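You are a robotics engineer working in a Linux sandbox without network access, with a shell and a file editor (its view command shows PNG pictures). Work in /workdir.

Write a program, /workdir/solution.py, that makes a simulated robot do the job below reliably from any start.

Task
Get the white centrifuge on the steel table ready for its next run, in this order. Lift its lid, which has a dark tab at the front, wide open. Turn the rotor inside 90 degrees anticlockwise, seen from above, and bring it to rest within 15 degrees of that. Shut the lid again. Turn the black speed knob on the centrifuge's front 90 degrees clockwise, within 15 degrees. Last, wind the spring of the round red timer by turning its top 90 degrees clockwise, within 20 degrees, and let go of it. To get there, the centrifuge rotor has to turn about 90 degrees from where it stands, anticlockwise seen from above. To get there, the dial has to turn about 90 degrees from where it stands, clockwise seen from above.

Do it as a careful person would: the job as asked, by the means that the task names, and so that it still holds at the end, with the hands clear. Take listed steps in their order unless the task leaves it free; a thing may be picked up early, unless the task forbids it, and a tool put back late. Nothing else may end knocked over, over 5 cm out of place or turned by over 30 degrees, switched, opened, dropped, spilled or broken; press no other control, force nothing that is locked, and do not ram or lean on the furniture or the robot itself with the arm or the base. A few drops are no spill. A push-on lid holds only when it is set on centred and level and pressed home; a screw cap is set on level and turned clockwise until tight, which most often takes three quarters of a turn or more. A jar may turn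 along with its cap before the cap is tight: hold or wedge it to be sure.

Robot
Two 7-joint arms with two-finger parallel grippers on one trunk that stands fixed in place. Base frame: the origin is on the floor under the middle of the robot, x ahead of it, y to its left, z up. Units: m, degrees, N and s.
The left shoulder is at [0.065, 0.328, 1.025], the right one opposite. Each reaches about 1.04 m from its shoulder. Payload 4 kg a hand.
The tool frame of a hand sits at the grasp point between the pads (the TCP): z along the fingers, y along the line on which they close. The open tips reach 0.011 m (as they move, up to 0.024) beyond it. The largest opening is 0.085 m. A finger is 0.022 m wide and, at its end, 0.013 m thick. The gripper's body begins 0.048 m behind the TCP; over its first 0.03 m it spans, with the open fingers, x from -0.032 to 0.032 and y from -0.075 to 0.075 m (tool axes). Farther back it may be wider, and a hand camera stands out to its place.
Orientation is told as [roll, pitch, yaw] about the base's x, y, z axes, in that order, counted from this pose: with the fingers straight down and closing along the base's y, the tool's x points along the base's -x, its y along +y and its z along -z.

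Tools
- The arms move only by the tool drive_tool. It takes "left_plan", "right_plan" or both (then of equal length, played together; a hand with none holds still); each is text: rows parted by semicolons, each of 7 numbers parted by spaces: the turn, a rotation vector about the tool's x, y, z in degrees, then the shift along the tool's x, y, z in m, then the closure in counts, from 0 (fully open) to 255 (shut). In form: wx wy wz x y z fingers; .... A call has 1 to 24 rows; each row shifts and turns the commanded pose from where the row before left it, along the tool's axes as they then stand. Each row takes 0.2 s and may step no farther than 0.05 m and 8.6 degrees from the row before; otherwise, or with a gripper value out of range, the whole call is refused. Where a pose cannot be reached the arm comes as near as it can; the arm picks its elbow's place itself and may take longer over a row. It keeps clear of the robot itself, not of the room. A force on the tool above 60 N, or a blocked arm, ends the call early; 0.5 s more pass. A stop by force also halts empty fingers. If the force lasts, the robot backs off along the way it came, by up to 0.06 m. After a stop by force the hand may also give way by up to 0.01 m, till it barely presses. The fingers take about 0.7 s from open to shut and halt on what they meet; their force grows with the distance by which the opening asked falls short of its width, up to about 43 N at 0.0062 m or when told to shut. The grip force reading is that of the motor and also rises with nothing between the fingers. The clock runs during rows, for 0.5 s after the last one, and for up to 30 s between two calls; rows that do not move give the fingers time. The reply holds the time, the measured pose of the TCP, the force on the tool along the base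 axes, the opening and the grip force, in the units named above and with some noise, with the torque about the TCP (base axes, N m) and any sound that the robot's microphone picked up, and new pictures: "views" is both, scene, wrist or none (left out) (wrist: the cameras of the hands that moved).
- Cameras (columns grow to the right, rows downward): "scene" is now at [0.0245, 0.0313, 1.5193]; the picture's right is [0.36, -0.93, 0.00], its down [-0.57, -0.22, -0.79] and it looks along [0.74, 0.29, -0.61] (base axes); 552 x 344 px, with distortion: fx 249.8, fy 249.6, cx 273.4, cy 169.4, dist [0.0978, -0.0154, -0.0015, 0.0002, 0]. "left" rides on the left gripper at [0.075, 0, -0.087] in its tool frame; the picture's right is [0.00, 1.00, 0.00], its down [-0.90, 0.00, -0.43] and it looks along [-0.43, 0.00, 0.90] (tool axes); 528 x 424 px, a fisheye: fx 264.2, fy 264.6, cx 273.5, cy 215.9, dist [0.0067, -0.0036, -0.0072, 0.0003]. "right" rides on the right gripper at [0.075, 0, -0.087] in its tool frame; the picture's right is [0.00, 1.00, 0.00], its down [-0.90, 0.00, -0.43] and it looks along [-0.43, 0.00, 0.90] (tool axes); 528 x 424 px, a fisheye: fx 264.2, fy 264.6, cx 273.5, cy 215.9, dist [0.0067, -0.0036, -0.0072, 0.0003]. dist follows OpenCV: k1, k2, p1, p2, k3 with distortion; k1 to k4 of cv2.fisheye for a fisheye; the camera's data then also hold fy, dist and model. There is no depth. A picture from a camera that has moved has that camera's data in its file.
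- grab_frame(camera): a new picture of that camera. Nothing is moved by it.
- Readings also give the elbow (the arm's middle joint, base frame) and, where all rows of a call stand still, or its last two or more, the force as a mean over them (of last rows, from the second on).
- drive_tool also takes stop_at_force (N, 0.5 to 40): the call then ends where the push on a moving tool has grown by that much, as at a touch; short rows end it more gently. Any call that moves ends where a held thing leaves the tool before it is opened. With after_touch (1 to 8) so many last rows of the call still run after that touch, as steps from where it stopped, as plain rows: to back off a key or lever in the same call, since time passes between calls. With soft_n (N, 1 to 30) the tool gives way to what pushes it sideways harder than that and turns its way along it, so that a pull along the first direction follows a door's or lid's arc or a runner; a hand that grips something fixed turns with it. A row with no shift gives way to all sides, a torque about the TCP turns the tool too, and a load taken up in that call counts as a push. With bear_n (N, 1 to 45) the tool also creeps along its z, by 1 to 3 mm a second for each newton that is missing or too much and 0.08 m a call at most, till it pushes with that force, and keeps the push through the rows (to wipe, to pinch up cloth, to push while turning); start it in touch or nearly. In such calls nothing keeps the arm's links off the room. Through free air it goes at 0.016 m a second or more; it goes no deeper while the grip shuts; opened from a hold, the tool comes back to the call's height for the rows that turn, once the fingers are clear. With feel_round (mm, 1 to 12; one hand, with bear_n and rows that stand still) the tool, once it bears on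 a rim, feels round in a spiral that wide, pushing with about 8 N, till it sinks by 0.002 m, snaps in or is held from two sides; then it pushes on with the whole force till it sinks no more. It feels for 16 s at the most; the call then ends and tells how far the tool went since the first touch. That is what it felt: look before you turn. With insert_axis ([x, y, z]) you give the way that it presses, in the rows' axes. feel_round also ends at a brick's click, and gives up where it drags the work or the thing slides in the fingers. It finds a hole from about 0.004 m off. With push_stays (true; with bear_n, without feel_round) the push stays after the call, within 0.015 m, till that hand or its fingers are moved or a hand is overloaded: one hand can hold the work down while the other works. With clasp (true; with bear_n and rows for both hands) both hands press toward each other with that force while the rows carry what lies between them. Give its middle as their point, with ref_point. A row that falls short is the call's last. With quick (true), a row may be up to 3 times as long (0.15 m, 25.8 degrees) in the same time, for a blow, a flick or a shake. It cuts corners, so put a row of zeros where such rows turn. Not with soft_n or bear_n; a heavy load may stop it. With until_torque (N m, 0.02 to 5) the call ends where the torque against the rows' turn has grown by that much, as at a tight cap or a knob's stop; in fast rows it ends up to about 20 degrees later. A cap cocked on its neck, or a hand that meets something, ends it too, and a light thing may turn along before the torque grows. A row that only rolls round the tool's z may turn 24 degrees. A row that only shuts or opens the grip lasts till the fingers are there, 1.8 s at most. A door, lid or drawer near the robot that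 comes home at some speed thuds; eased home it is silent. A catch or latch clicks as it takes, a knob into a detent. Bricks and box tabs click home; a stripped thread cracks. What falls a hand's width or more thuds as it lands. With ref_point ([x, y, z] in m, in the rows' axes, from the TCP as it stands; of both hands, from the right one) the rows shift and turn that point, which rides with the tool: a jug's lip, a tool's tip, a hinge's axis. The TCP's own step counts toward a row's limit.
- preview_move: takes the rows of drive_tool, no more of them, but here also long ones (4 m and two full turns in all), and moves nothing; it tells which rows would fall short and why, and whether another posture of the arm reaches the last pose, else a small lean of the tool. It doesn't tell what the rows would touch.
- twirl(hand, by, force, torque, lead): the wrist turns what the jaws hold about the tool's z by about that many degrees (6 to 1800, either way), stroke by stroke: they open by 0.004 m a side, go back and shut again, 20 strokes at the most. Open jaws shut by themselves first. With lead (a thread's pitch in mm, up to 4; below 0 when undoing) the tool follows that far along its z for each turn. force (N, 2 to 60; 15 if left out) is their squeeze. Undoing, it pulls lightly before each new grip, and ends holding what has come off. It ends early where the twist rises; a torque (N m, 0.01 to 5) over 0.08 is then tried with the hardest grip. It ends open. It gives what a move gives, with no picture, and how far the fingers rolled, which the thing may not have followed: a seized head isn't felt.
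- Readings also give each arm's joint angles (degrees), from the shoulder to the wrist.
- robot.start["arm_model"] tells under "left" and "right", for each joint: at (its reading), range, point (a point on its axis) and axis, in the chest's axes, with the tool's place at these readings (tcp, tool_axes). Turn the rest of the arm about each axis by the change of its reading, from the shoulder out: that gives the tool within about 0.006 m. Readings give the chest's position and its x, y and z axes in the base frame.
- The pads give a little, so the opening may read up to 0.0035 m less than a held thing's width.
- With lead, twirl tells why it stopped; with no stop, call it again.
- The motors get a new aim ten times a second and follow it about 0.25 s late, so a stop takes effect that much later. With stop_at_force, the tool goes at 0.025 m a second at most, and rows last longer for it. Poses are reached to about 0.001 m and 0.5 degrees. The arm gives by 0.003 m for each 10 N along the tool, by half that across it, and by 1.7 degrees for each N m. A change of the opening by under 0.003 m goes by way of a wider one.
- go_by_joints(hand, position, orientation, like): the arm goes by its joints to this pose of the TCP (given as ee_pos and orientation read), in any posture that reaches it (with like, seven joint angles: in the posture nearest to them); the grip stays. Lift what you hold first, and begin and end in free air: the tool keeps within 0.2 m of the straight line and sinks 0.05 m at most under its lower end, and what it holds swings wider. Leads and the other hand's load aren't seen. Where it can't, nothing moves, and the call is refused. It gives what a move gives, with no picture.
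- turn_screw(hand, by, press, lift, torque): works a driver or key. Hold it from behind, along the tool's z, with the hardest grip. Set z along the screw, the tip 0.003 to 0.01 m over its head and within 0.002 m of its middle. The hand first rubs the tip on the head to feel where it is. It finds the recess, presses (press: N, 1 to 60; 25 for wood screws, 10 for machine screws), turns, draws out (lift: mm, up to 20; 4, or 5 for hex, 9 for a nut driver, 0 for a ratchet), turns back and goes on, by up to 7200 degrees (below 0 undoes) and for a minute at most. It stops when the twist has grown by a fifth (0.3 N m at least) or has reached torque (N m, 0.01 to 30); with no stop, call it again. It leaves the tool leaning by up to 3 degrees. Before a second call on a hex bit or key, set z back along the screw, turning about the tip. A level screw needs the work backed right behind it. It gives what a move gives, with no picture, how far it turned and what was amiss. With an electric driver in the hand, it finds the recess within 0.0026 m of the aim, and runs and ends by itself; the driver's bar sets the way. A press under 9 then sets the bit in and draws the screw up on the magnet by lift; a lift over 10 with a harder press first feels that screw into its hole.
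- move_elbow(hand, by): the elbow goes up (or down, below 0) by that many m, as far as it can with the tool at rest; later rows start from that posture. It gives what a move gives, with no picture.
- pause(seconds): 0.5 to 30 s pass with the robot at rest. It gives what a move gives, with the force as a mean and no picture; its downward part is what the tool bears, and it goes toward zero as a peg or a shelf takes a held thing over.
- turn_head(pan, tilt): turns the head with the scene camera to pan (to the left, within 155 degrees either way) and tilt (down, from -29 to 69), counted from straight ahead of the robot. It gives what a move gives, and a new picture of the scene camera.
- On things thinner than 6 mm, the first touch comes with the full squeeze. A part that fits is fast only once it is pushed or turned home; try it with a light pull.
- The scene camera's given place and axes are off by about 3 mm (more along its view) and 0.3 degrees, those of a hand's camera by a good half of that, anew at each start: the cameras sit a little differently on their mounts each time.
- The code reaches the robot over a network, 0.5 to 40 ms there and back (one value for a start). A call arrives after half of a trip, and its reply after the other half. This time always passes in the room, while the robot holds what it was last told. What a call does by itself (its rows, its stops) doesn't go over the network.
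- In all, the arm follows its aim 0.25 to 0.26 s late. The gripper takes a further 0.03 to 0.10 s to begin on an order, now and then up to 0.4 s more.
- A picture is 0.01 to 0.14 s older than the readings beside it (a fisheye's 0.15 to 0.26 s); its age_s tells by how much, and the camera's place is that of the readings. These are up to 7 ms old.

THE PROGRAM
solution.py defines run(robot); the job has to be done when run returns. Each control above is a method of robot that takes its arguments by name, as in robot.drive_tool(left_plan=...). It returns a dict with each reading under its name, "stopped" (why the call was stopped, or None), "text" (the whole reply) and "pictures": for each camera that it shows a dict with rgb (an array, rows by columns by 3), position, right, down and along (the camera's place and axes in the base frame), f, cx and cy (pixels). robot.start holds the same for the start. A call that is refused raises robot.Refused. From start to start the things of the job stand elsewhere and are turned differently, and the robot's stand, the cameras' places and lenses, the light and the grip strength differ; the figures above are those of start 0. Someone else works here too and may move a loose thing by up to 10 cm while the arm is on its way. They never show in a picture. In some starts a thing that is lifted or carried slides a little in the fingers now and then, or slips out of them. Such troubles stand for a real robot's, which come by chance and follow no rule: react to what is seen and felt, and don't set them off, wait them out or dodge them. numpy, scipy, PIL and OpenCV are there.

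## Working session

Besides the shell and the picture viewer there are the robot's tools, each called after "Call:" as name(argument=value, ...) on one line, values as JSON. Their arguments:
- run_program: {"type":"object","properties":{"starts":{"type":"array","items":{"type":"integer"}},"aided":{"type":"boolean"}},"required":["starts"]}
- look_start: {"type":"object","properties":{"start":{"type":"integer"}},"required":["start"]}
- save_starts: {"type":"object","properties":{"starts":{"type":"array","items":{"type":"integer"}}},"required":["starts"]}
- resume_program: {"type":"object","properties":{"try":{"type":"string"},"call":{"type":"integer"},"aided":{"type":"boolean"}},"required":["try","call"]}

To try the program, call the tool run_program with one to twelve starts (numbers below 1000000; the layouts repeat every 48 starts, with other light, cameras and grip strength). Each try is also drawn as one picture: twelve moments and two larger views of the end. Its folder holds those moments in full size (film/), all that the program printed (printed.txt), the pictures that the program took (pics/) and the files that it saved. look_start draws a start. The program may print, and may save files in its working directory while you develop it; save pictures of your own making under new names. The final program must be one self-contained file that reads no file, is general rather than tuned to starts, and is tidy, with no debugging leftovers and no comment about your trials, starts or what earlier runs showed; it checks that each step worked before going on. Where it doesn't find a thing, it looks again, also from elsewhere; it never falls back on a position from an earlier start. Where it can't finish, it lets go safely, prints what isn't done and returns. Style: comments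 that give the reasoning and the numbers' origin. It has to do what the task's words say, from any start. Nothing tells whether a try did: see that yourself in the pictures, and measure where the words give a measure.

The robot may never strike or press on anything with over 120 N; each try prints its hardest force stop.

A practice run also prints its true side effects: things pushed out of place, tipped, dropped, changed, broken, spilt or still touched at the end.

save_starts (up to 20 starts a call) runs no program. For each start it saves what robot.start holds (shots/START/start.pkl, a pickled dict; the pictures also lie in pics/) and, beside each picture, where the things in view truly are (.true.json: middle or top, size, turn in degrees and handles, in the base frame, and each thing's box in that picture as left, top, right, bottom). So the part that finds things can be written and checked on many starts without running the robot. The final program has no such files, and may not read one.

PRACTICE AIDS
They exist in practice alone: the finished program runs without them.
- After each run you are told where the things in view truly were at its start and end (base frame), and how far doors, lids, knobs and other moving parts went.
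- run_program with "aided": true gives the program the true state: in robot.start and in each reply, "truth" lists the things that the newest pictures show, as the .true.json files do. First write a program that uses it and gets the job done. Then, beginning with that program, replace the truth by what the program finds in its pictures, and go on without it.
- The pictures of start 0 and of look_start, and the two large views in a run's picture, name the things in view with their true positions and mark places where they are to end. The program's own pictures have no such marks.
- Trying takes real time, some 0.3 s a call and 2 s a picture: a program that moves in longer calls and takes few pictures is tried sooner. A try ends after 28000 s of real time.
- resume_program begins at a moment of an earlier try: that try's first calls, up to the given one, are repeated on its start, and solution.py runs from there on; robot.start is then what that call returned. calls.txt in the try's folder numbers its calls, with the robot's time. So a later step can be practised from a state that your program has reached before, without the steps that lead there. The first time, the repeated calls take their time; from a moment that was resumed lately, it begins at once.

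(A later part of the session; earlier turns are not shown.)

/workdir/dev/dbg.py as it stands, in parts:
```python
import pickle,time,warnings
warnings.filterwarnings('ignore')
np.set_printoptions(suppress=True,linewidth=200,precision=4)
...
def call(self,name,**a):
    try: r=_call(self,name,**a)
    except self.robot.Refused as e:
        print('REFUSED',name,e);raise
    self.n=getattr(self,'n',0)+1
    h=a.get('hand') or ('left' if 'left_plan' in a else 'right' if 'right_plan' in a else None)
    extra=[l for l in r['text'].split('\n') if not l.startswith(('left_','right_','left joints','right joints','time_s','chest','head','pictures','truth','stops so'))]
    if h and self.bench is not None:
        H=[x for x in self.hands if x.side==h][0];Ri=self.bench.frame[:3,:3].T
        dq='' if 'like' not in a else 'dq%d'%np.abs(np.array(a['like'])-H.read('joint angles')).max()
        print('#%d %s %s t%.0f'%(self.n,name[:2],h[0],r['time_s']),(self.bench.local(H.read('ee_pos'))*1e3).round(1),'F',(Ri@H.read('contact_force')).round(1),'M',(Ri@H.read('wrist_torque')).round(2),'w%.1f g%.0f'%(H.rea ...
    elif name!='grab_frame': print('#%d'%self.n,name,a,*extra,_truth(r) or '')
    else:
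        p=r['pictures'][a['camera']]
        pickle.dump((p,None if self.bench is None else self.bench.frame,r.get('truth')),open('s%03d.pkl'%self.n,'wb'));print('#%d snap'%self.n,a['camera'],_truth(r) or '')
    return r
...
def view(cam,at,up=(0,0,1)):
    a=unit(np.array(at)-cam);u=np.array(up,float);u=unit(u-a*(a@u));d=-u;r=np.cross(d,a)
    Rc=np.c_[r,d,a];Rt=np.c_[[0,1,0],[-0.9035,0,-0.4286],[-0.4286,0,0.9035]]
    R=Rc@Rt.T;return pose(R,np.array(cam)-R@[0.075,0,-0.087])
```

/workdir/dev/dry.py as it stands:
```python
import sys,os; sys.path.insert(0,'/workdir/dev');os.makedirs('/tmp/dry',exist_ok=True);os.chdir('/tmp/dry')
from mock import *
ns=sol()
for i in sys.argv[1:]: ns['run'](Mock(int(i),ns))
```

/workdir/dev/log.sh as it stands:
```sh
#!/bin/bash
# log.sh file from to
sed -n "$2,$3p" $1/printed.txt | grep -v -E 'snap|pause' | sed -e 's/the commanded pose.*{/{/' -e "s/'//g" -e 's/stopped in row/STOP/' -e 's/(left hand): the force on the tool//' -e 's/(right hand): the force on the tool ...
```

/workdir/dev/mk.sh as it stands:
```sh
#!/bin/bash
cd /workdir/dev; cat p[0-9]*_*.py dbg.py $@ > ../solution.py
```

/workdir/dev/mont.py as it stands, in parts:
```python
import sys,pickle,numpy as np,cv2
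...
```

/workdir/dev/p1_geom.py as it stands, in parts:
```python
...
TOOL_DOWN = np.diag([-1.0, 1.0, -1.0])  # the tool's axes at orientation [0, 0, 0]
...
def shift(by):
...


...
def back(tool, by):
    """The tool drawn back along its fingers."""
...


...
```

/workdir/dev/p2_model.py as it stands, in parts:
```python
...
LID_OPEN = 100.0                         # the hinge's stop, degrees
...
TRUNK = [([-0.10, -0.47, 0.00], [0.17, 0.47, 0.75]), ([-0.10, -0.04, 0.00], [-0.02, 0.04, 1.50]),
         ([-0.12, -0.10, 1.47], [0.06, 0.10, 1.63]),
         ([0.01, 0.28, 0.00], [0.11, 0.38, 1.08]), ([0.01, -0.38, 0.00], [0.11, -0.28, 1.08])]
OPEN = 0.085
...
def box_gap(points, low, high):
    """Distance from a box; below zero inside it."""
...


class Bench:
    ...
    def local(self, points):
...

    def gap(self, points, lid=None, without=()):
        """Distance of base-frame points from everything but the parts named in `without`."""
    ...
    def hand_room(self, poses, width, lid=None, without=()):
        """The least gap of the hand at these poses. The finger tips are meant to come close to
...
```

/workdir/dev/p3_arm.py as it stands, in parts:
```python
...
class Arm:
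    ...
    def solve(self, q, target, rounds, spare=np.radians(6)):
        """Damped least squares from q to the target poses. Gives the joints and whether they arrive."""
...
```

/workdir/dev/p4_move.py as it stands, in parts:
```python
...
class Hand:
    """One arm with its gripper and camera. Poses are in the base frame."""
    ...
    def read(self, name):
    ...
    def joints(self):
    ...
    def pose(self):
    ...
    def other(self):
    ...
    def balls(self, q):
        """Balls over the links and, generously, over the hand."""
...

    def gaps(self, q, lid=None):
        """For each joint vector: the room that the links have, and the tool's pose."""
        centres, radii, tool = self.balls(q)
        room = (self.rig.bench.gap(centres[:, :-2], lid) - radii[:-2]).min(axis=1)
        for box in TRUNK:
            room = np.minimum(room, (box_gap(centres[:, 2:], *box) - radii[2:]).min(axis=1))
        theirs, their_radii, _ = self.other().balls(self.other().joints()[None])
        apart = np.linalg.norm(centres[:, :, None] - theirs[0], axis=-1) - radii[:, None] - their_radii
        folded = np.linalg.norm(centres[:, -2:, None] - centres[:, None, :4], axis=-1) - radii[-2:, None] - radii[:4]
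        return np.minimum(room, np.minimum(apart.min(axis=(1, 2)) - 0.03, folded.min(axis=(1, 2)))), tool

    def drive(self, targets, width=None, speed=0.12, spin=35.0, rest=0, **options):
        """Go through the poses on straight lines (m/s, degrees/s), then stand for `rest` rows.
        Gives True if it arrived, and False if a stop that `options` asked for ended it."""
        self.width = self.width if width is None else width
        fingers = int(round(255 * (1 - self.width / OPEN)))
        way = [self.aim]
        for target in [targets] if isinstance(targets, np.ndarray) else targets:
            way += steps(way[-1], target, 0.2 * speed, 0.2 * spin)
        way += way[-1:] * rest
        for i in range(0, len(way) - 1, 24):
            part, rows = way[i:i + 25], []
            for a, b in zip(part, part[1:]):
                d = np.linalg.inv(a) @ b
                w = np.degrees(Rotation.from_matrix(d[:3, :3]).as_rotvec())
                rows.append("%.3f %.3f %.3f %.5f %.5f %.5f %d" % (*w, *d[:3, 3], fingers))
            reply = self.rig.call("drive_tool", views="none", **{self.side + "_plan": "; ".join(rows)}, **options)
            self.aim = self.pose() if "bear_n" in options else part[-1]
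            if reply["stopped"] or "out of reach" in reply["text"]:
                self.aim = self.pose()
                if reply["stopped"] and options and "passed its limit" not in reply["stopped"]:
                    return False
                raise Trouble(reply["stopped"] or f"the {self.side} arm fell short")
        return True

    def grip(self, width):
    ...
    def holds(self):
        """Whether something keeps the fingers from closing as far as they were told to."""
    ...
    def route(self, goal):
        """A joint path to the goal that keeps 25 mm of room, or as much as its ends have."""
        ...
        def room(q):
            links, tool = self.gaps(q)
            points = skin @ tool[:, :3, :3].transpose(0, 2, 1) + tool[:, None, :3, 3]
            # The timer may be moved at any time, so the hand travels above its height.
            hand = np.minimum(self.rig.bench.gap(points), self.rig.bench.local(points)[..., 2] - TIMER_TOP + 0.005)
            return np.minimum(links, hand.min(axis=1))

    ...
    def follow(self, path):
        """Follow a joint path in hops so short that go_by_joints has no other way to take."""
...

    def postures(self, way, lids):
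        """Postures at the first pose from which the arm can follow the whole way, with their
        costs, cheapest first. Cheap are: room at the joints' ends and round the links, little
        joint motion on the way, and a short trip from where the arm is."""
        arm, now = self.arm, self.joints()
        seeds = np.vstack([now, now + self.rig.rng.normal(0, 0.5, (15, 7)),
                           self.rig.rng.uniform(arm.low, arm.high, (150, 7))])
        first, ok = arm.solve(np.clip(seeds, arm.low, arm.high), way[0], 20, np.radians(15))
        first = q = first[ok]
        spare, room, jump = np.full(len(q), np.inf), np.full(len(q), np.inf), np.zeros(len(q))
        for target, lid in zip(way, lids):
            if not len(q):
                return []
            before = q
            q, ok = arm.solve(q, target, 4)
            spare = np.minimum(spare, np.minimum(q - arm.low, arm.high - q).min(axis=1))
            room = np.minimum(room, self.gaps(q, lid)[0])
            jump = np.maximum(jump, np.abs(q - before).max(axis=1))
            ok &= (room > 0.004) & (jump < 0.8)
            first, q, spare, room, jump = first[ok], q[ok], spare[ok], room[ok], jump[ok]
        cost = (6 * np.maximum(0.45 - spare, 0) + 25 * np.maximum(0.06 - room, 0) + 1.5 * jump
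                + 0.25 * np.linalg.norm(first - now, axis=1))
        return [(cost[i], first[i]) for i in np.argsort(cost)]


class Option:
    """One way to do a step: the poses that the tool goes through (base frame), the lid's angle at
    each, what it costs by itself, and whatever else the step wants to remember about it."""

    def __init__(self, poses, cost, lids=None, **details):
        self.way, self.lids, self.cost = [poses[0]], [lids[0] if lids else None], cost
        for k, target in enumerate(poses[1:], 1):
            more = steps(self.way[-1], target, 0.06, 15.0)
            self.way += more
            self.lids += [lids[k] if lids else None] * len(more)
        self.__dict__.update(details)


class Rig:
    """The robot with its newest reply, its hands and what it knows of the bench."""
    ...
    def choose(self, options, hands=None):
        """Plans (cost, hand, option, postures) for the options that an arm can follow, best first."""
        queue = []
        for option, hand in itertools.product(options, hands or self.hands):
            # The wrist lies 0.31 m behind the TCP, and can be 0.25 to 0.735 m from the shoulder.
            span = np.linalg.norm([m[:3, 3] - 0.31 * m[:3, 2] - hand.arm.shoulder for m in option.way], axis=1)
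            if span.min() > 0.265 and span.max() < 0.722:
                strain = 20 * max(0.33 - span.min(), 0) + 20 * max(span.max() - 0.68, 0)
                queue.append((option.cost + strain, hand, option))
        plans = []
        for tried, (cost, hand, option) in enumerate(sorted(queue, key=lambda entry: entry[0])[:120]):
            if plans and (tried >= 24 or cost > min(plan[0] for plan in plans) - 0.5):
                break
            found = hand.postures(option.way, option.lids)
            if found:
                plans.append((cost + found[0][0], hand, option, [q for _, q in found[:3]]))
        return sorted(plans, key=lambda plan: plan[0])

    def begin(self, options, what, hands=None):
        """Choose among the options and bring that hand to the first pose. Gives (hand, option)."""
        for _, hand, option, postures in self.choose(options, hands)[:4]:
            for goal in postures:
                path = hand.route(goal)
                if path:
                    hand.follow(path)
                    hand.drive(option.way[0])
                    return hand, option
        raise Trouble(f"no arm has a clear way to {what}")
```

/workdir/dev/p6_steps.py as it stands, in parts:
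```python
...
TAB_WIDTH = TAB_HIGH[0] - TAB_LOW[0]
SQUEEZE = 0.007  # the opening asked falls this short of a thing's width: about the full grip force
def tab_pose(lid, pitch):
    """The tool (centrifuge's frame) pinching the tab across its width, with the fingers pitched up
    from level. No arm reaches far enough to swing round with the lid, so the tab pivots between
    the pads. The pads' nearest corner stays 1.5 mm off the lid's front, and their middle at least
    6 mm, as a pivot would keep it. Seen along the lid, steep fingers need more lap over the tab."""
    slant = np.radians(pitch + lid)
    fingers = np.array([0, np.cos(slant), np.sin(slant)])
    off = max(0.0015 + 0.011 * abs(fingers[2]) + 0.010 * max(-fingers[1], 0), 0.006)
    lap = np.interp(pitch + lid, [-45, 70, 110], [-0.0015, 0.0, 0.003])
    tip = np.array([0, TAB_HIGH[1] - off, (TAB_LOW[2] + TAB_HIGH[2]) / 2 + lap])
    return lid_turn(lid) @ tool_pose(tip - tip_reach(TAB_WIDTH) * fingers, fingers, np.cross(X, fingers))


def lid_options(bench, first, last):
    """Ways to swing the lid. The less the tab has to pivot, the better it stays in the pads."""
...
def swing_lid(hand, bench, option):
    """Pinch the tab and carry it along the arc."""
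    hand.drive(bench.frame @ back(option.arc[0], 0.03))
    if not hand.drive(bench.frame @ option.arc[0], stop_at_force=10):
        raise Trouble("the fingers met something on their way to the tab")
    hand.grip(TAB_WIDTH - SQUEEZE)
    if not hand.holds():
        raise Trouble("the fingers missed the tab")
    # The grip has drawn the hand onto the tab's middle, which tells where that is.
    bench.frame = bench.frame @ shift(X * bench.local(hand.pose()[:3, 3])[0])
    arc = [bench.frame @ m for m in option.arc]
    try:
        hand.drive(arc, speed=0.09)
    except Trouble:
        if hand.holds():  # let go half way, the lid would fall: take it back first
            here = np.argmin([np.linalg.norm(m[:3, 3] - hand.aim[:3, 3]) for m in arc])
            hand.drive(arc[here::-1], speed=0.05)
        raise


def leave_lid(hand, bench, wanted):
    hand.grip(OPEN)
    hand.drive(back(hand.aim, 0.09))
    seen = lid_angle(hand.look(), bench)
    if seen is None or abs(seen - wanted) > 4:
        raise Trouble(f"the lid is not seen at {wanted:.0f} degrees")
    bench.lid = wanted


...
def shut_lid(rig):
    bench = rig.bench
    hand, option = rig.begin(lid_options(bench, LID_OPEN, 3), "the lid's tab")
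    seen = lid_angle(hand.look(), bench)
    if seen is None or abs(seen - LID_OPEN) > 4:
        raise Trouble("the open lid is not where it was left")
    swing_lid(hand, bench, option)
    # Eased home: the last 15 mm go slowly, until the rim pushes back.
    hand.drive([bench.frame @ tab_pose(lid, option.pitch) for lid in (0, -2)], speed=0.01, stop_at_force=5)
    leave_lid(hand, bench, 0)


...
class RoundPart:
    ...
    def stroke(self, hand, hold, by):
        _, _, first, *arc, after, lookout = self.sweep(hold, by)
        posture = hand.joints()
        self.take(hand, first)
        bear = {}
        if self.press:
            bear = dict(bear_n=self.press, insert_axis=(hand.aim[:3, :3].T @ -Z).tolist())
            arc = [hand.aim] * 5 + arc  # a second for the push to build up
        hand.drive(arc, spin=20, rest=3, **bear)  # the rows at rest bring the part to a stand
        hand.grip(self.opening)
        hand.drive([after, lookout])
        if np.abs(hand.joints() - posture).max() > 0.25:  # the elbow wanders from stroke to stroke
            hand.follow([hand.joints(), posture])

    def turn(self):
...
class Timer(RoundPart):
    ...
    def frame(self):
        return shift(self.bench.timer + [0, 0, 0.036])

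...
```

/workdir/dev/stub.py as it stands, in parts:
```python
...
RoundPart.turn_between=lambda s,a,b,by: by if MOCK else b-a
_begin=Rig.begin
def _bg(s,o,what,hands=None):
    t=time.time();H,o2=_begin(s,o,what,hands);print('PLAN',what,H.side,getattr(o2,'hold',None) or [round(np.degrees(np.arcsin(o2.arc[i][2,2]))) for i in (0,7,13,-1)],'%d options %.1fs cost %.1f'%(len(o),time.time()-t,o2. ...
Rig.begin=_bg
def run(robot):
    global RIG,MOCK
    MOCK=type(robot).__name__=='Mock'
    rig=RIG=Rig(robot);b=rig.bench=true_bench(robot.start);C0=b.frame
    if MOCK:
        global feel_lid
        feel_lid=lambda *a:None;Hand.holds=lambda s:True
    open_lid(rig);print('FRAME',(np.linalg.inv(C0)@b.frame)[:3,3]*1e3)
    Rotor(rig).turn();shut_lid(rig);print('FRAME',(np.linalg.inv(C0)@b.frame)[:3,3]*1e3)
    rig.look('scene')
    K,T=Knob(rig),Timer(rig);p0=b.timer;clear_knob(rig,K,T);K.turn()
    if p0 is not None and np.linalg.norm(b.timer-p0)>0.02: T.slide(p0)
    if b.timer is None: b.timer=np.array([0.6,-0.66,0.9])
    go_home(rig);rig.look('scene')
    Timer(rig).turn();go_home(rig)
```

```bash
cd /workdir/runs; ../dev/log.sh $(ls -d * | tail -1) 1 40 170
```

```text
#1 dr l t44 [ -0.1 -25.2 419.8] F [ 0.8 -4.1  5.2] M [-0.06 -0.12 -0.26] w70.0 g43 [60, 37, 47, 43, 33, 83, -67]  {lid: 57.5, knob: -0.0, dial: 0.0, timer: ([0.572, -0.03
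#2 dr l t44 [  0.  -15.8 424.9] F [ 0.6 -3.   4.3] M [ 0.11 -0.26 -0.89] w70.0 g43 [59, 37, 47, 43, 33, 82, -66]  {lid: 59.6, knob: 0.0, dial: 0.0, timer: ([0.572, -0.039
#3 dr l t45 [ -0.1  -7.2 429.7] F [ 0.5 -3.   4.8] M [-0.07 -0.14 -0.16] w70.0 g43 [58, 37, 47, 42, 33, 82, -65]  {lid: 61.6, knob: 0.0, dial: 0.0, timer: ([0.572, -0.039
#4 dr l t46 [ -0.1   2.2 433.9] F [ 4.  -3.2  4.9] M [-0.07  0.07  0.67] w70.0 g43 [57, 38, 47, 40, 33, 82, -64]  {lid: 63.6, knob: 0.0, dial: 0.0, timer: ([0.572, -0.039
#5 dr l t47 [ -0.   10.9 437.7] F [ 1.8 -2.8  3.5] M [ 0.1  -0.11 -0.19] w70.0 g43 [56, 38, 47, 40, 33, 81, -64]  {lid: 65.5, knob: 0.0, dial: 0.0, timer: ([0.572, -0.039
#6 dr l t47 [ -0.3  20.5 441.5] F [ 3.5 -1.6  3.3] M [0.06 0.13 0.07] w70.0 g43 [54, 38, 47, 39, 33, 81, -63]  {lid: 67.5, knob: 0.0, dial: 0.0, timer: ([0.572, -0.039], 
#7 dr l t48 [  0.2  30.6 444.8] F [ 1.7 -2.   4.3] M [-0.07 -0.11 -0.08] w70.0 g43 [53, 38, 47, 38, 33, 80, -63]  {lid: 69.6, knob: 0.0, dial: 0.0, timer: ([0.572, -0.039
#8 dr l t49 [  0.1  40.1 447.8] F [ 1.5 -1.3  3. ] M [ 0.03 -0.07 -0.38] w70.0 g43 [52, 39, 47, 37, 32, 80, -62]  {lid: 71.5, knob: 0.0, dial: 0.0, timer: ([0.572, -0.039
#9 dr l t50 [  0.1  49.  450.2] F [ 4.4 -1.7  4. ] M [-0.09 -0.19  0.38] w70.0 g43 [51, 39, 47, 37, 32, 78, -62]  {lid: 73.4, knob: 0.0, dial: 0.0, timer: ([0.572, -0.039
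#10 dr l t50 [  0.1  59.3 452.7] F [ 1.3 -2.3  2.8] M [-0.04 -0.08 -0.27] w70.0 g42 [50, 39, 47, 37, 32, 78, -61]  {lid: 75.5, knob: 0.0, dial: 0.0, timer: ([0.572, -0.03
#11 dr l t51 [ -0.2  69.5 454.7] F [ 3.8 -2.1  4.4] M [-0.09 -0.13 -0.19] w70.0 g42 [48, 39, 46, 36, 32, 77, -60]  {lid: 77.5, knob: 0.0, dial: 0.0, timer: ([0.572, -0.03
#12 dr l t52 [ -0.1  79.8 456.3] F [ 2.2 -1.3  2.7] M [-0.16 -0.16 -0.2 ] w70.0 g43 [47, 40, 46, 35, 32, 76, -60]  {lid: 79.6, knob: 0.0, dial: 0.0, timer: ([0.572, -0.03
#13 dr l t53 [ -0.1  89.6 457.7] F [ 1.4 -0.7  3.4] M [-0.04 -0.2  -0.83] w70.0 g42 [46, 40, 46, 34, 31, 76, -59]  {lid: 81.5, knob: 0.0, dial: 0.0, timer: ([0.572, -0.03
#14 dr l t53 [  0.1  99.1 458.5] F [ 3.2 -0.2  2.8] M [ 0.06 -0.23 -0.65] w70.0 g42 [45, 40, 46, 34, 31, 75, -59]  {lid: 83.4, knob: 0.0, dial: 0.0, timer: ([0.572, -0.03
#15 dr l t54 [ -0.1 109.1 459.1] F [ 2.5 -1.6  3.1] M [-0.23 -0.18 -0.13] w70.0 g43 [43, 41, 46, 33, 31, 74, -59]  {lid: 85.4, knob: 0.0, dial: 0.0, timer: ([0.572, -0.03
#16 dr l t55 [ -0.1 119.8 459.6] F [ 3.1 -0.8  3.5] M [-0.22 -0.11 -0.09] w70.0 g43 [42, 41, 46, 33, 31, 73, -58]  {lid: 87.6, knob: 0.0, dial: 0.0, timer: ([0.572, -0.03
#17 dr l t56 [ -0.  130.4 459.5] F [ 2.3 -1.6  3.5] M [-0.18 -0.12  0.03] w70.0 g43 [41, 42, 46, 33, 31, 72, -58]  {lid: 89.7, knob: 0.0, dial: 0.0, timer: ([0.572, -0.03
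#18 dr l t56 [ -0.2 140.4 458.9] F [ 2.1 -1.3  3. ] M [-0.16 -0.2  -0.67] w70.0 g43 [40, 42, 46, 32, 31, 71, -58]  {lid: 91.8, knob: 0.0, dial: 0.0, timer: ([0.572, -0.03
#19 dr l t57 [ -0.2 151.3 458.2] F [3.4 0.4 2.5] M [ 0.11 -0.12 -0.22] w70.0 g43 [39, 42, 46, 32, 31, 70, -59]  {lid: 93.9, knob: 0.0, dial: 0.0, timer: ([0.572, -0.039],
#20 dr l t58 [  0.1 162.1 456.8] F [ 2.2 -0.6  2.7] M [-0.15 -0.09 -0.04] w70.0 g43 [38, 43, 45, 32, 30, 69, -59]  {lid: 96.1, knob: 0.0, dial: 0.0, timer: ([0.572, -0.03
#21 dr l t59 [ -0.1 172.3 455. ] F [0.1 1.3 2.4] M [ 0.   -0.2  -0.77] w70.0 g43 [37, 43, 45, 32, 30, 68, -59]  {lid: 98.2, knob: 0.0, dial: 0.0, timer: ([0.572, -0.039],
#22 dr l t60 [ -0.1 131.3 459.2] F [3.3 0.9 0.8] M [ 0.33 -0.04 -0.14] w70.0 g42 [42, 42, 46, 34, 32, 71, -60]  {lid: 89.9, knob: 0.0, dial: 0.0, timer: ([0.572, -0.039],
#23 dr l t62 [ -0.1  80.  456.3] F [2.7 0.1 3.1] M [ 0.18 -0.01  0.13] w70.0 g43 [47, 40, 46, 36, 32, 76, -61]  {lid: 79.6, knob: 0.0, dial: 0.0, timer: ([0.572, -0.039],
#24 dr l t64 [ -0.   30.4 444.2] F [ 0.6 -0.6  1.4] M [ 0.08 -0.25 -1.09] w70.0 g43 [53, 38, 47, 39, 33, 80, -63]  {lid: 69.4, knob: 0.0, dial: 0.0, timer: ([0.572, -0.03
#25 dr l t67 [ -0.1 171.5 455.3] F [4.2 0.4 5.2] M [-0.02  0.01 -0.37] w70.0 g42 [36, 43, 45, 31, 30, 68, -58]  {lid: 98.0, knob: 0.0, dial: 0.0, timer: ([0.572, -0.039],
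```

```bash
cd /workdir/runs; for s in 3 4 5; do echo == $s; grep -E 'w(69|70)\.[0-9] g' 018_start$s/printed.txt | sed -e 's/the commanded pose.*{/{/' -e "s/'knob.*//" -e 's/(\(left\|right\) hand): the force on the tool//' | cut -c1-220; done; grep -c thud 018*/printed.txt; cd ../dev;  python3 mont.py /tmp/m.png 0.75 4 $(ls ../runs/018_start3/s*.pkl | head -16)
```

```text
== 3
#19 dr l t36 [  -0.1 -163.7  180.4] F [-1.8  2.1 -1. ] M [-0.06 -0.5  -0.7 ] w69.9 g27 [74, 50, 60, 57, 1, 79, -75]  {'lid': 0.0, 
#20 dr l t41 [ -0.2 -32.5 412. ] F [-3.7  0.1 -1. ] M [ 0.01 -0.18 -0.74] w69.9 g27 [64, 49, 69, 38, 18, 78, -64]  {'lid': 56.1, 
#21 dr l t45 [ -0.1 172.  452.5] F [-4.7 -2.7 -3.4] M [-0.21 -0.31  0.36] w69.9 g28 [43, 55, 71, 32, 18, 59, -64]  {'lid': 98.7, 
#66 dr l t107 [  0.  181.6 453. ] F [-1.1  0.6 -0.7] M [-0.04 -0.13  0.06] w70.1 g27 [42, 55, 72, 32, 17, 58, -64]  {'lid': 100.0, 
#67 dr l t113 [  0.  -81.3 373.8] F [-3.2 -3.5  1.7] M [ 0.01 -0.02 -0.02] w70.1 g27 [70, 50, 70, 42, 17, 81, -68]  {'lid': 42.1, 
#68 dr l t117 [  -0.1 -161.8  195.7] F [-0.1  1.4 -0.8] M [ 0.08 -0.14 -0.03] w70.1 g28 [74, 50, 62, 56, 3, 80, -76]  {'lid': 1.4, 
#69 dr l t118 [  -0.3 -162.6  189.2] F [ 0.6  2.4 -1. ] M [ 0.02 -0.06 -0.27] w70.1 g25 [74, 50, 61, 56, 2, 80, -76]  stopped in row 6  changed by as much as was asked; {'lid': 0.0, 
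== 4
#16 dr r t25 [   0.  -163.7  181.7] F [0.  0.7 0.7] M [ 0.01 -0.04  0.01] w70.1 g23 [-107, -46, -30, 134, -66, 86, 89]  {'lid': -0.0, 
#17 dr r t30 [  0.1 -29.5 417.7] F [-3.6 -4.2  4.4] M [-0.04 -0.01 -0.21] w70.1 g23 [-116, -38, -39, 91, -77, 91, 56]  {'lid': 56.1, 
#18 dr r t34 [ -0.1 171.9 458.7] F [-2.8  0.2 -4.9] M [-0.16 -0.01 -0.04] w70.1 g24 [-144, -41, -69, 61, -88, 79, 38]  {'lid': 97.8, 
#63 dr r t97 [  0.1 180.3 458. ] F [1.1 0.5 1.2] M [-0.02  0.09 -0.18] w70.1 g23 [-10, 14, -10, 61, 2, 45, 1]  {'lid': 100.0, 'rotor': 90.7, 
#64 dr r t103 [ -0.2 -80.3 380.2] F [ 1.4 -6.7  5. ] M [ 0.1   0.02 -0.06] w70.1 g23 [-14, -21, -3, 102, -13, 45, 15]  {'lid': 44.5, 'rotor': 90.7, 
#65 dr r t107 [  -0.1 -164.6  195.8] F [ 1.6 -1.8 -1.7] M [-0.05 -0.27 -0.34] w70.1 g23 [-10, -28, 1, 133, -15, 30, 20]  {'lid': 3.4, 'rotor': 90.7, 
#66 dr r t109 [  -0.2 -164.9  178.3] F [-1.8 -2.4  0.1] M [ 0.01 -0.4  -0.35] w70.1 g24 [-9, -26, 1, 136, -15, 27, 21]  stopped in row 12  changed by as much as was asked; {'lid': -0.0, 'rotor': 90.7, 
== 5
#15 dr r t26 [   0.6 -164.1  179. ] F [0.8 0.3 0.1] M [-0.01 -0.25 -0.28] w70.0 g27 [53, 18, 46, 110, -88, 38, 99]  {'lid': -0.0, 
#16 dr r t32 [ -0.4 -32.7 410.6] F [-0.4  1.2 -3.3] M [-0.06 -0.09 -0.37] w70.0 g27 [53, 22, 46, 81, -91, 38, 82]  {'lid': 56.0, 
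#17 dr r t36 [ -0.2 170.5 453. ] F [-3.5 -1.7 -7.9] M [-0.17  0.1  -0.42] w70.0 g27 [39, 52, 46, 27, -92, 33, 52]  {'lid': 98.4, 
#68 dr r t104 [ -0.2 180.6 452.6] F [-0.6  1.1  0. ] M [ 0.1   0.2  -0.32] w69.9 g26 [38, 55, 51, 22, -94, 33, 48]  {'lid': 100.0, 
#69 dr r t109 [ -0.  -82.  373.2] F [-0.9 -4.3  2.6] M [ 0.07 -0.06 -0.01] w69.9 g26 [56, 17, 49, 96, -105, 39, 102]  {'lid': 42.9, 
#70 dr r t113 [  -0.  -161.9  190.3] F [ 0.8  3.5 -1.5] M [0.13 0.01 0.08] w69.9 g26 [54, 20, 50, 118, -113, 47, 123]  {'lid': 1.8, 
#71 dr r t115 [  -0.1 -162.6  181.7] F [ 0.6  2.7 -0.6] M [ 0.04 -0.16 -0.27] w69.9 g26 [53, 21, 50, 119, -114, 48, 124]  stopped in row 8  changed by as much as was asked; {'lid': -0.0, 
018_start0/printed.txt:1
018_start3/printed.txt:0
018_start4/printed.txt:0
018_start5/printed.txt:0
```

View /tmp/m.png

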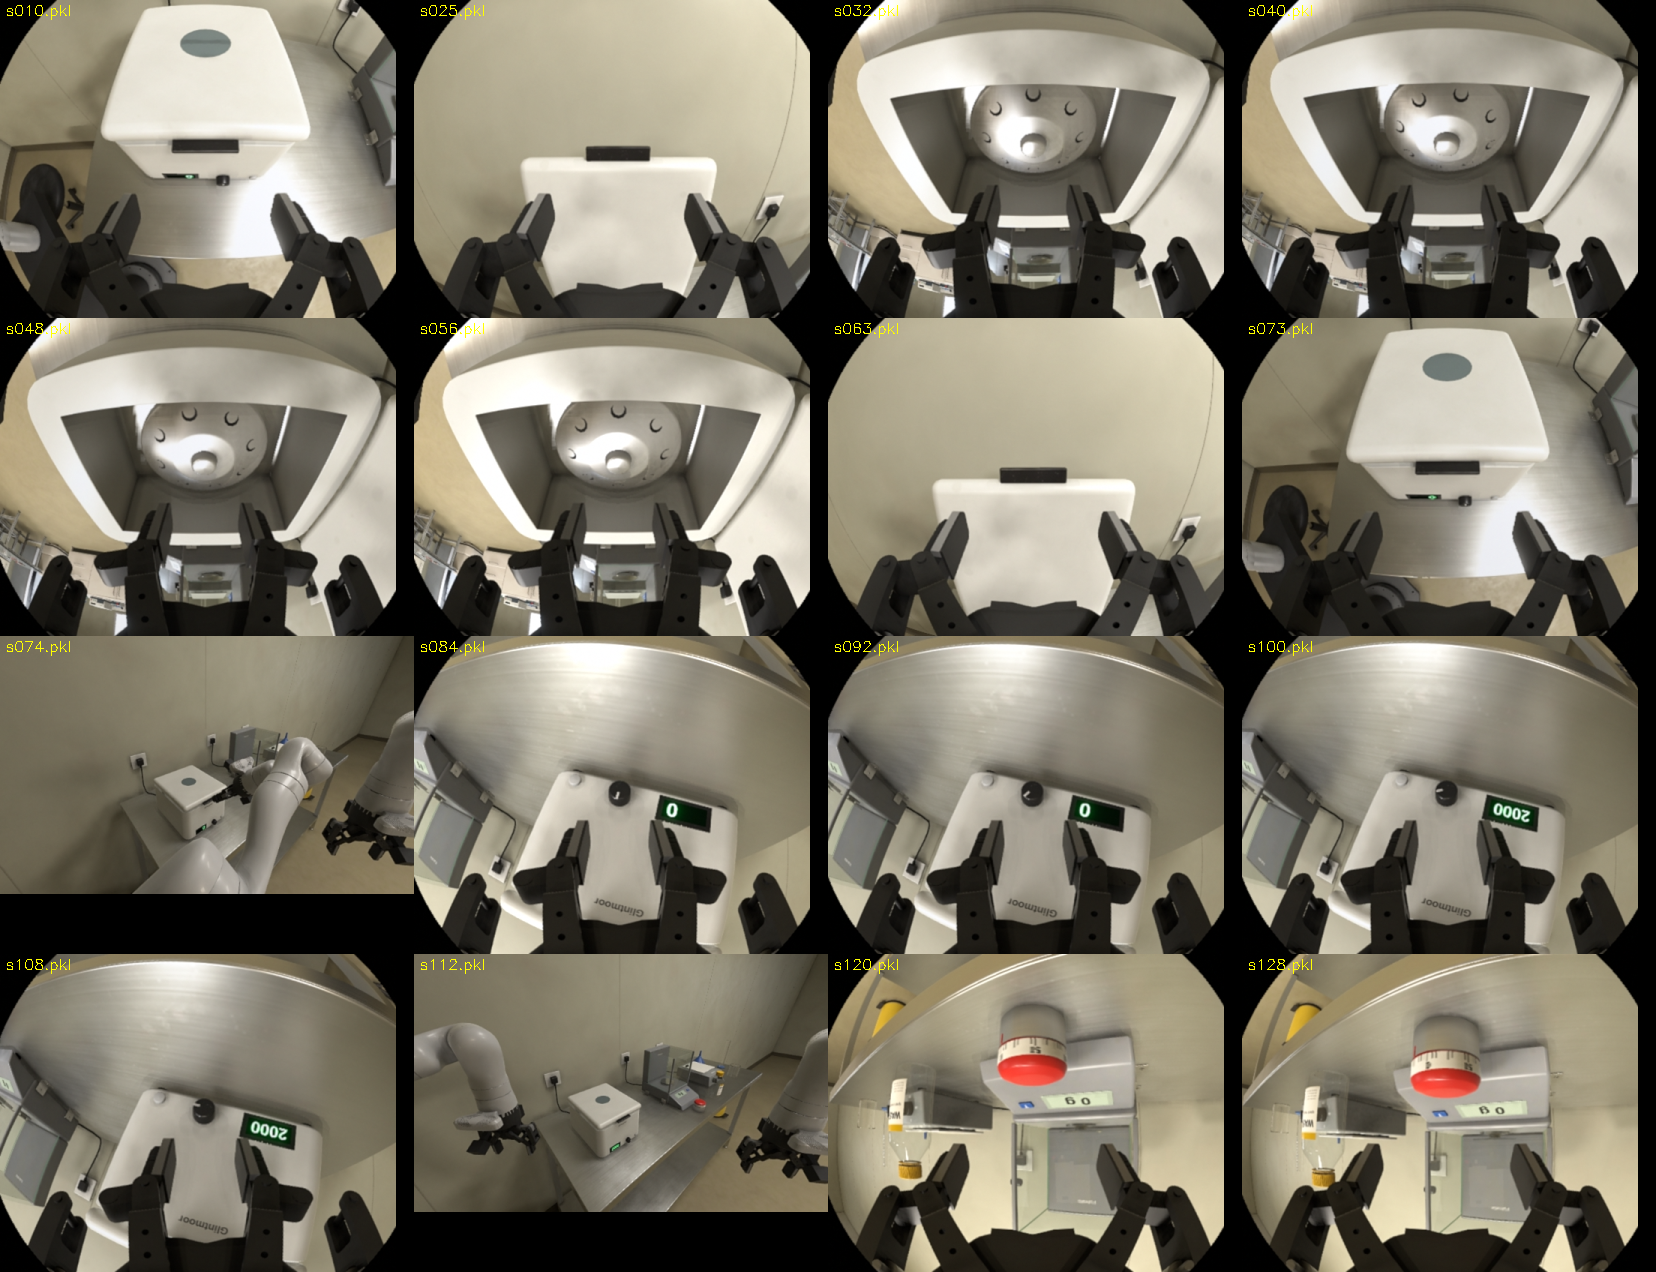

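```bash
cd /workdir/dev; python3 - <<'E'
s=open('p4_move.py').read()
i=s.index("    def gaps(self");j=s.index("    def drive(self")
s=s[:i]+'''    def gaps(self, q, lid=None):
        """For each joint vector: the room that the links have, the room to the other arm, and the
        tool's pose."""
        centres, radii, tool = self.balls(q)
        room = (self.rig.bench.gap(centres[:, :-2], lid) - radii[:-2]).min(axis=1)
        for box in TRUNK:
            room = np.minimum(room, (box_gap(centres[:, 2:], *box) - radii[2:]).min(axis=1))
        folded = np.linalg.norm(centres[:, -2:, None] - centres[:, None, :4], axis=-1) - radii[-2:, None] - radii[:4]
        theirs, their_radii, _ = self.other().balls(self.other().joints()[None])
        apart = np.linalg.norm(centres[:, :, None] - theirs[0], axis=-1) - radii[:, None] - their_radii
        return np.minimum(room, folded.min(axis=(1, 2))), apart.min(axis=(1, 2)), tool

'''+s[j:]
s=s.replace("links, tool = self.gaps(q)","links, apart, tool = self.gaps(q)")
s=s.replace("return np.minimum(links, hand.min(axis=1))","return np.min([links, apart - 0.03, hand.min(axis=1)], axis=0)")
s=s.replace('''            self.aim = self.pose() if "bear_n" in options else part[-1]
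''','''            self.aim = part[-1]
''')
i=s.index("    def postures(self");j=s.index("class Option")
s=s[:i]+'''    def postures(self, way, lids):
        """(cost, posture at the first pose, whether the other arm is in the way) for the postures from
        which the arm can follow the whole way, cheapest first. Cheap are: room at the joints' ends
        and round the links, little joint motion on the way, and a short trip from where it is."""
        arm, now = self.arm, self.joints()
        seeds = np.vstack([now, now + self.rig.rng.normal(0, 0.5, (15, 7)),
                           self.rig.rng.uniform(arm.low, arm.high, (150, 7))])
        first, ok = arm.solve(np.clip(seeds, arm.low, arm.high), way[0], 20, np.radians(15))
        first = q = first[ok]
        least = np.full((len(q), 4), np.inf)
        for target, lid in zip(way, lids):
            if not len(q):
                return []
            before = q
            q, ok = arm.solve(q, target, 4)
            spare, jump = np.minimum(q - arm.low, arm.high - q).min(axis=1), np.abs(q - before).max(axis=1)
            room, apart, _ = self.gaps(q, lid)
            least = np.minimum(least, np.column_stack([spare, -jump, room, apart]))
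            ok &= (room > 0.004) & (jump < 0.8)
            first, q, least = first[ok], q[ok], least[ok]
        spare, steady, room, apart = least.T
        crowded = apart < 0.09
        cost = (6 * np.maximum(0.45 - spare, 0) + 25 * np.maximum(0.06 - room, 0) - 1.5 * steady
                + 0.25 * np.linalg.norm(first - now, axis=1) + 0.3 * crowded)
        return [(cost[i], first[i], crowded[i]) for i in np.argsort(cost)]

    def park(self):
        """Take the hand out to the robot's side, fingers down, clear of the bench and of the view."""
        out = np.sign(self.arm.shoulder[1])
        spots = [shift([x, out * 0.62, 1.18]) @ turn(Z, out * yaw) @ pose(TOOL_DOWN)
                 for x in (0.18, 0.30) for yaw in (0, 45, 90)]
        options = [Option([spot], 0) for spot in spots if self.rig.bench.hand_room([spot], OPEN) > 0.08]
        for _, _, _, postures in self.rig.choose(options, [self]):
            path = self.route(postures[0][1])
            if path:
                return self.follow(path)


'''+s[j:]
s=s.replace("[q for _, q in found[:3]]","found[:3]")
s=s.replace('''            for goal in postures:
                path = hand.route(goal)
''','''            for _, goal, crowded in postures:
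                if crowded:
                    hand.other().park()
                path = hand.route(goal)
''')
open('p4_move.py','w').write(s)

s=open('p6_steps.py').read()
i=s.index("    # The grip has drawn");j=s.index("def leave_lid")
s=s[:i]+'''    if hand.read("gripper_force") > 33:  # about 27 N holds the lid and still lets the tab pivot smoothly
        hand.grip(TAB_WIDTH - SQUEEZE * 27 / hand.read("gripper_force"))
    # The grip has drawn the hand onto the tab's middle, which tells where that is.
    bench.frame = bench.frame @ shift(X * bench.local(hand.pose()[:3, 3])[0])
    arc = [bench.frame @ m for m in option.arc]
    try:
        hand.drive(arc, speed=0.09)
    except Trouble:
        if not hand.holds():
            raise
        # Let go half way, the lid would fall. So go on with care, or else take it back.
        here = np.argmin([np.linalg.norm(m[:3, 3] - hand.aim[:3, 3]) for m in arc])
        if not hand.drive(arc[here:], speed=0.025, stop_at_force=25):
            here = np.argmin([np.linalg.norm(m[:3, 3] - hand.aim[:3, 3]) for m in arc])
            hand.drive(arc[here:0:-1], speed=0.05)
            hand.drive(arc[0], speed=0.01)
            raise


'''+s[j:]
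s=s.replace('''        hand.grip(self.opening)
        hand.drive([after, lookout])
''','''        hand.grip(self.opening)
        hand.drive(after)
        hand.aim = hand.pose()  # bearing down has shifted the commanded pose by an untold amount
        hand.drive(lookout)
''')
s=s.replace("[0, 0, 0.036]","[0, 0, 0.038]")
s=s.replace("lid_options(bench, LID_OPEN, 3)","lid_options(bench, LID_OPEN, 4)").replace("the last 15 mm","the last 20 mm")
s=s.replace("[-0.0015, 0.0, 0.003]","[-0.0015, 0.0, 0.002]")
open('p6_steps.py','w').write(s)

s=open('dbg.py').read()
s=s.replace("import pickle,time,warnings\n","import pickle,time,warnings,builtins\n_LOG=open('log.txt','w')\ndef log(*a): builtins.print(*a,file=_LOG,flush=True)\ndef print(*a): log(*a);builtins.print(*a)\n")
s=s.replace("print('#%d","log('#%d").replace("print('REFUSED'","log('REFUSED'")
s+='''
_begin=Rig.begin
def _bg(s,o,what,hands=None):
    t=time.process_time();H,o2=_begin(s,o,what,hands);log('PLAN',what,H.side,getattr(o2,'hold',None) or hasattr(o2,'arc') and [round(np.degrees(np.arcsin(o2.arc[i][2,2]))) for i in (0,7,13,-1)],'%d options %.1fs cost %.1f'%(len(o),time.process_time()-t,o2.cost));return H,o2
Rig.begin=_bg
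_park=Hand.park
def _pk(s): log('PLAN park',s.side);return _park(s)
Hand.park=_pk
'''
open('dbg.py','w').write(s)
s=open('stub.py').read()
i=s.index("_begin=Rig.begin");j=s.index("def run")
s=s[:i]+s[j:]
s=s.replace("print('FRAME'","log('FRAME'")
s=s.replace("def run(robot):","def run(robot):\n    try: run2(robot)\n    except Trouble as e: print('TROUBLE',e)\ndef run2(robot):")
open('stub.py','w').write(s)
E
sed -i 's/printed.txt/log.txt/' log.sh
./mk.sh stub.py; for i in 0 1 5 6 8 10 20 26 30 32; do echo == $i $(python3 dry.py $i 2>&1 | tail -3); grep PLAN /tmp/dry/log.txt | sed -e "s/PLAN//; s/the //; s/[0-9]* options//" | tr '\n' ';'; echo; done
```

```text
== 0
 park right; lid's tab left [-25, -25, -21, -15]  2.9s cost 0.2; rotor left (12, 200, -1)  0.4s cost 0.2; lid's tab left [-15, -20, -25, -25]  0.5s cost 0.2; park left; speed knob right (62, 24, -1)  0.9s cost 3.1; timer left (30, 180, 1)  0.7s cost 0.1;
== 1
 park right; lid's tab left [-25, -14, -8, -2]  2.3s cost 1.0; rotor left (22, 180, 1)  0.4s cost 0.4; lid's tab left [-2, -8, -13, -24]  0.7s cost 1.0; speed knob left (47, 8, -1)  2.2s cost 0.9; timer right (30, 180, 1)  1.4s cost 0.1;
== 5
 lid's tab right [-35, -19, -11, -3]  2.9s cost 1.5; park right; rotor left (22, 180, -1)  0.7s cost 0.4; park left; lid's tab right [-2, -8, -13, -24]  3.4s cost 1.0; speed knob right (47, -8, -1)  1.8s cost 0.9; timer right (30, 180, 1)  0.6s cost 0.1;
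== 6
 park right; lid's tab left [-25, -25, -21, -15]  2.9s cost 0.2; rotor left (12, 200, -1)  0.5s cost 0.2; lid's tab left [-15, -20, -25, -25]  1.1s cost 0.2; speed knob left (47, 8, -1)  2.0s cost 0.9; timer right (30, 160, 1)  0.7s cost 0.1;
== 8
 park right; lid's tab left [-25, -8, 0, 9]  4.2s cost 1.7; rotor left (22, 180, 1)  0.5s cost 0.4; lid's tab left [10, 1, -7, -23]  1.1s cost 1.7; speed knob left (47, 8, -1)  2.7s cost 0.9; timer right (45, 240, 1)  0.5s cost 0.4;
== 10
 lid's tab left [-45, -25, -27, -30]  2.5s cost 0.5; rotor left (12, 200, -1)  0.3s cost 0.2; lid's tab left [-30, -31, -32, -35]  1.4s cost -0.1; speed knob left (58, -16, -1)  2.2s cost 1.2; timer right (15, 220, 1)  0.4s cost 0.2;
== 20
 park right; lid's tab left [-25, -25, -21, -15]  2.1s cost 0.2; rotor left (12, 180, 1)  0.4s cost 0.2; lid's tab left [-15, -20, -25, -25]  0.7s cost 0.2; speed knob left (47, 0, -1)  2.2s cost 0.9; timer right (30, 160, 1)  1.5s cost 0.1;
== 26
 lid's tab right [-35, -19, -11, -3]  2.1s cost 1.5; park right; rotor left (22, 180, -1)  0.4s cost 0.4; park left; lid's tab right [-2, -8, -13, -24]  3.1s cost 1.0; speed knob right (47, -8, -1)  1.9s cost 0.9; timer right (30, 160, 1)  1.5s cost 0.1;
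== 30
 lid's tab left [-45, -38, -34, -30]  0.8s cost 0.4; rotor left (12, 200, 1)  1.3s cost 0.2; lid's tab left [-30, -34, -37, -44]  0.9s cost 0.4; park left; speed knob right (53, -16, -1)  2.5s cost 1.1; timer right (30, 240, 1)  0.8s cost 0.1;
== 32
 lid's tab left [-35, -33, -31, -30]  1.5s cost -0.1; rotor left (0, 340, -1)  1.3s cost 0.0; lid's tab left [-30, -29, -28, -25]  2.0s cost -0.5; speed knob left (47, 0, -1)  2.1s cost 0.9; timer right (30, 220, 1)  0.9s cost 0.1;
```

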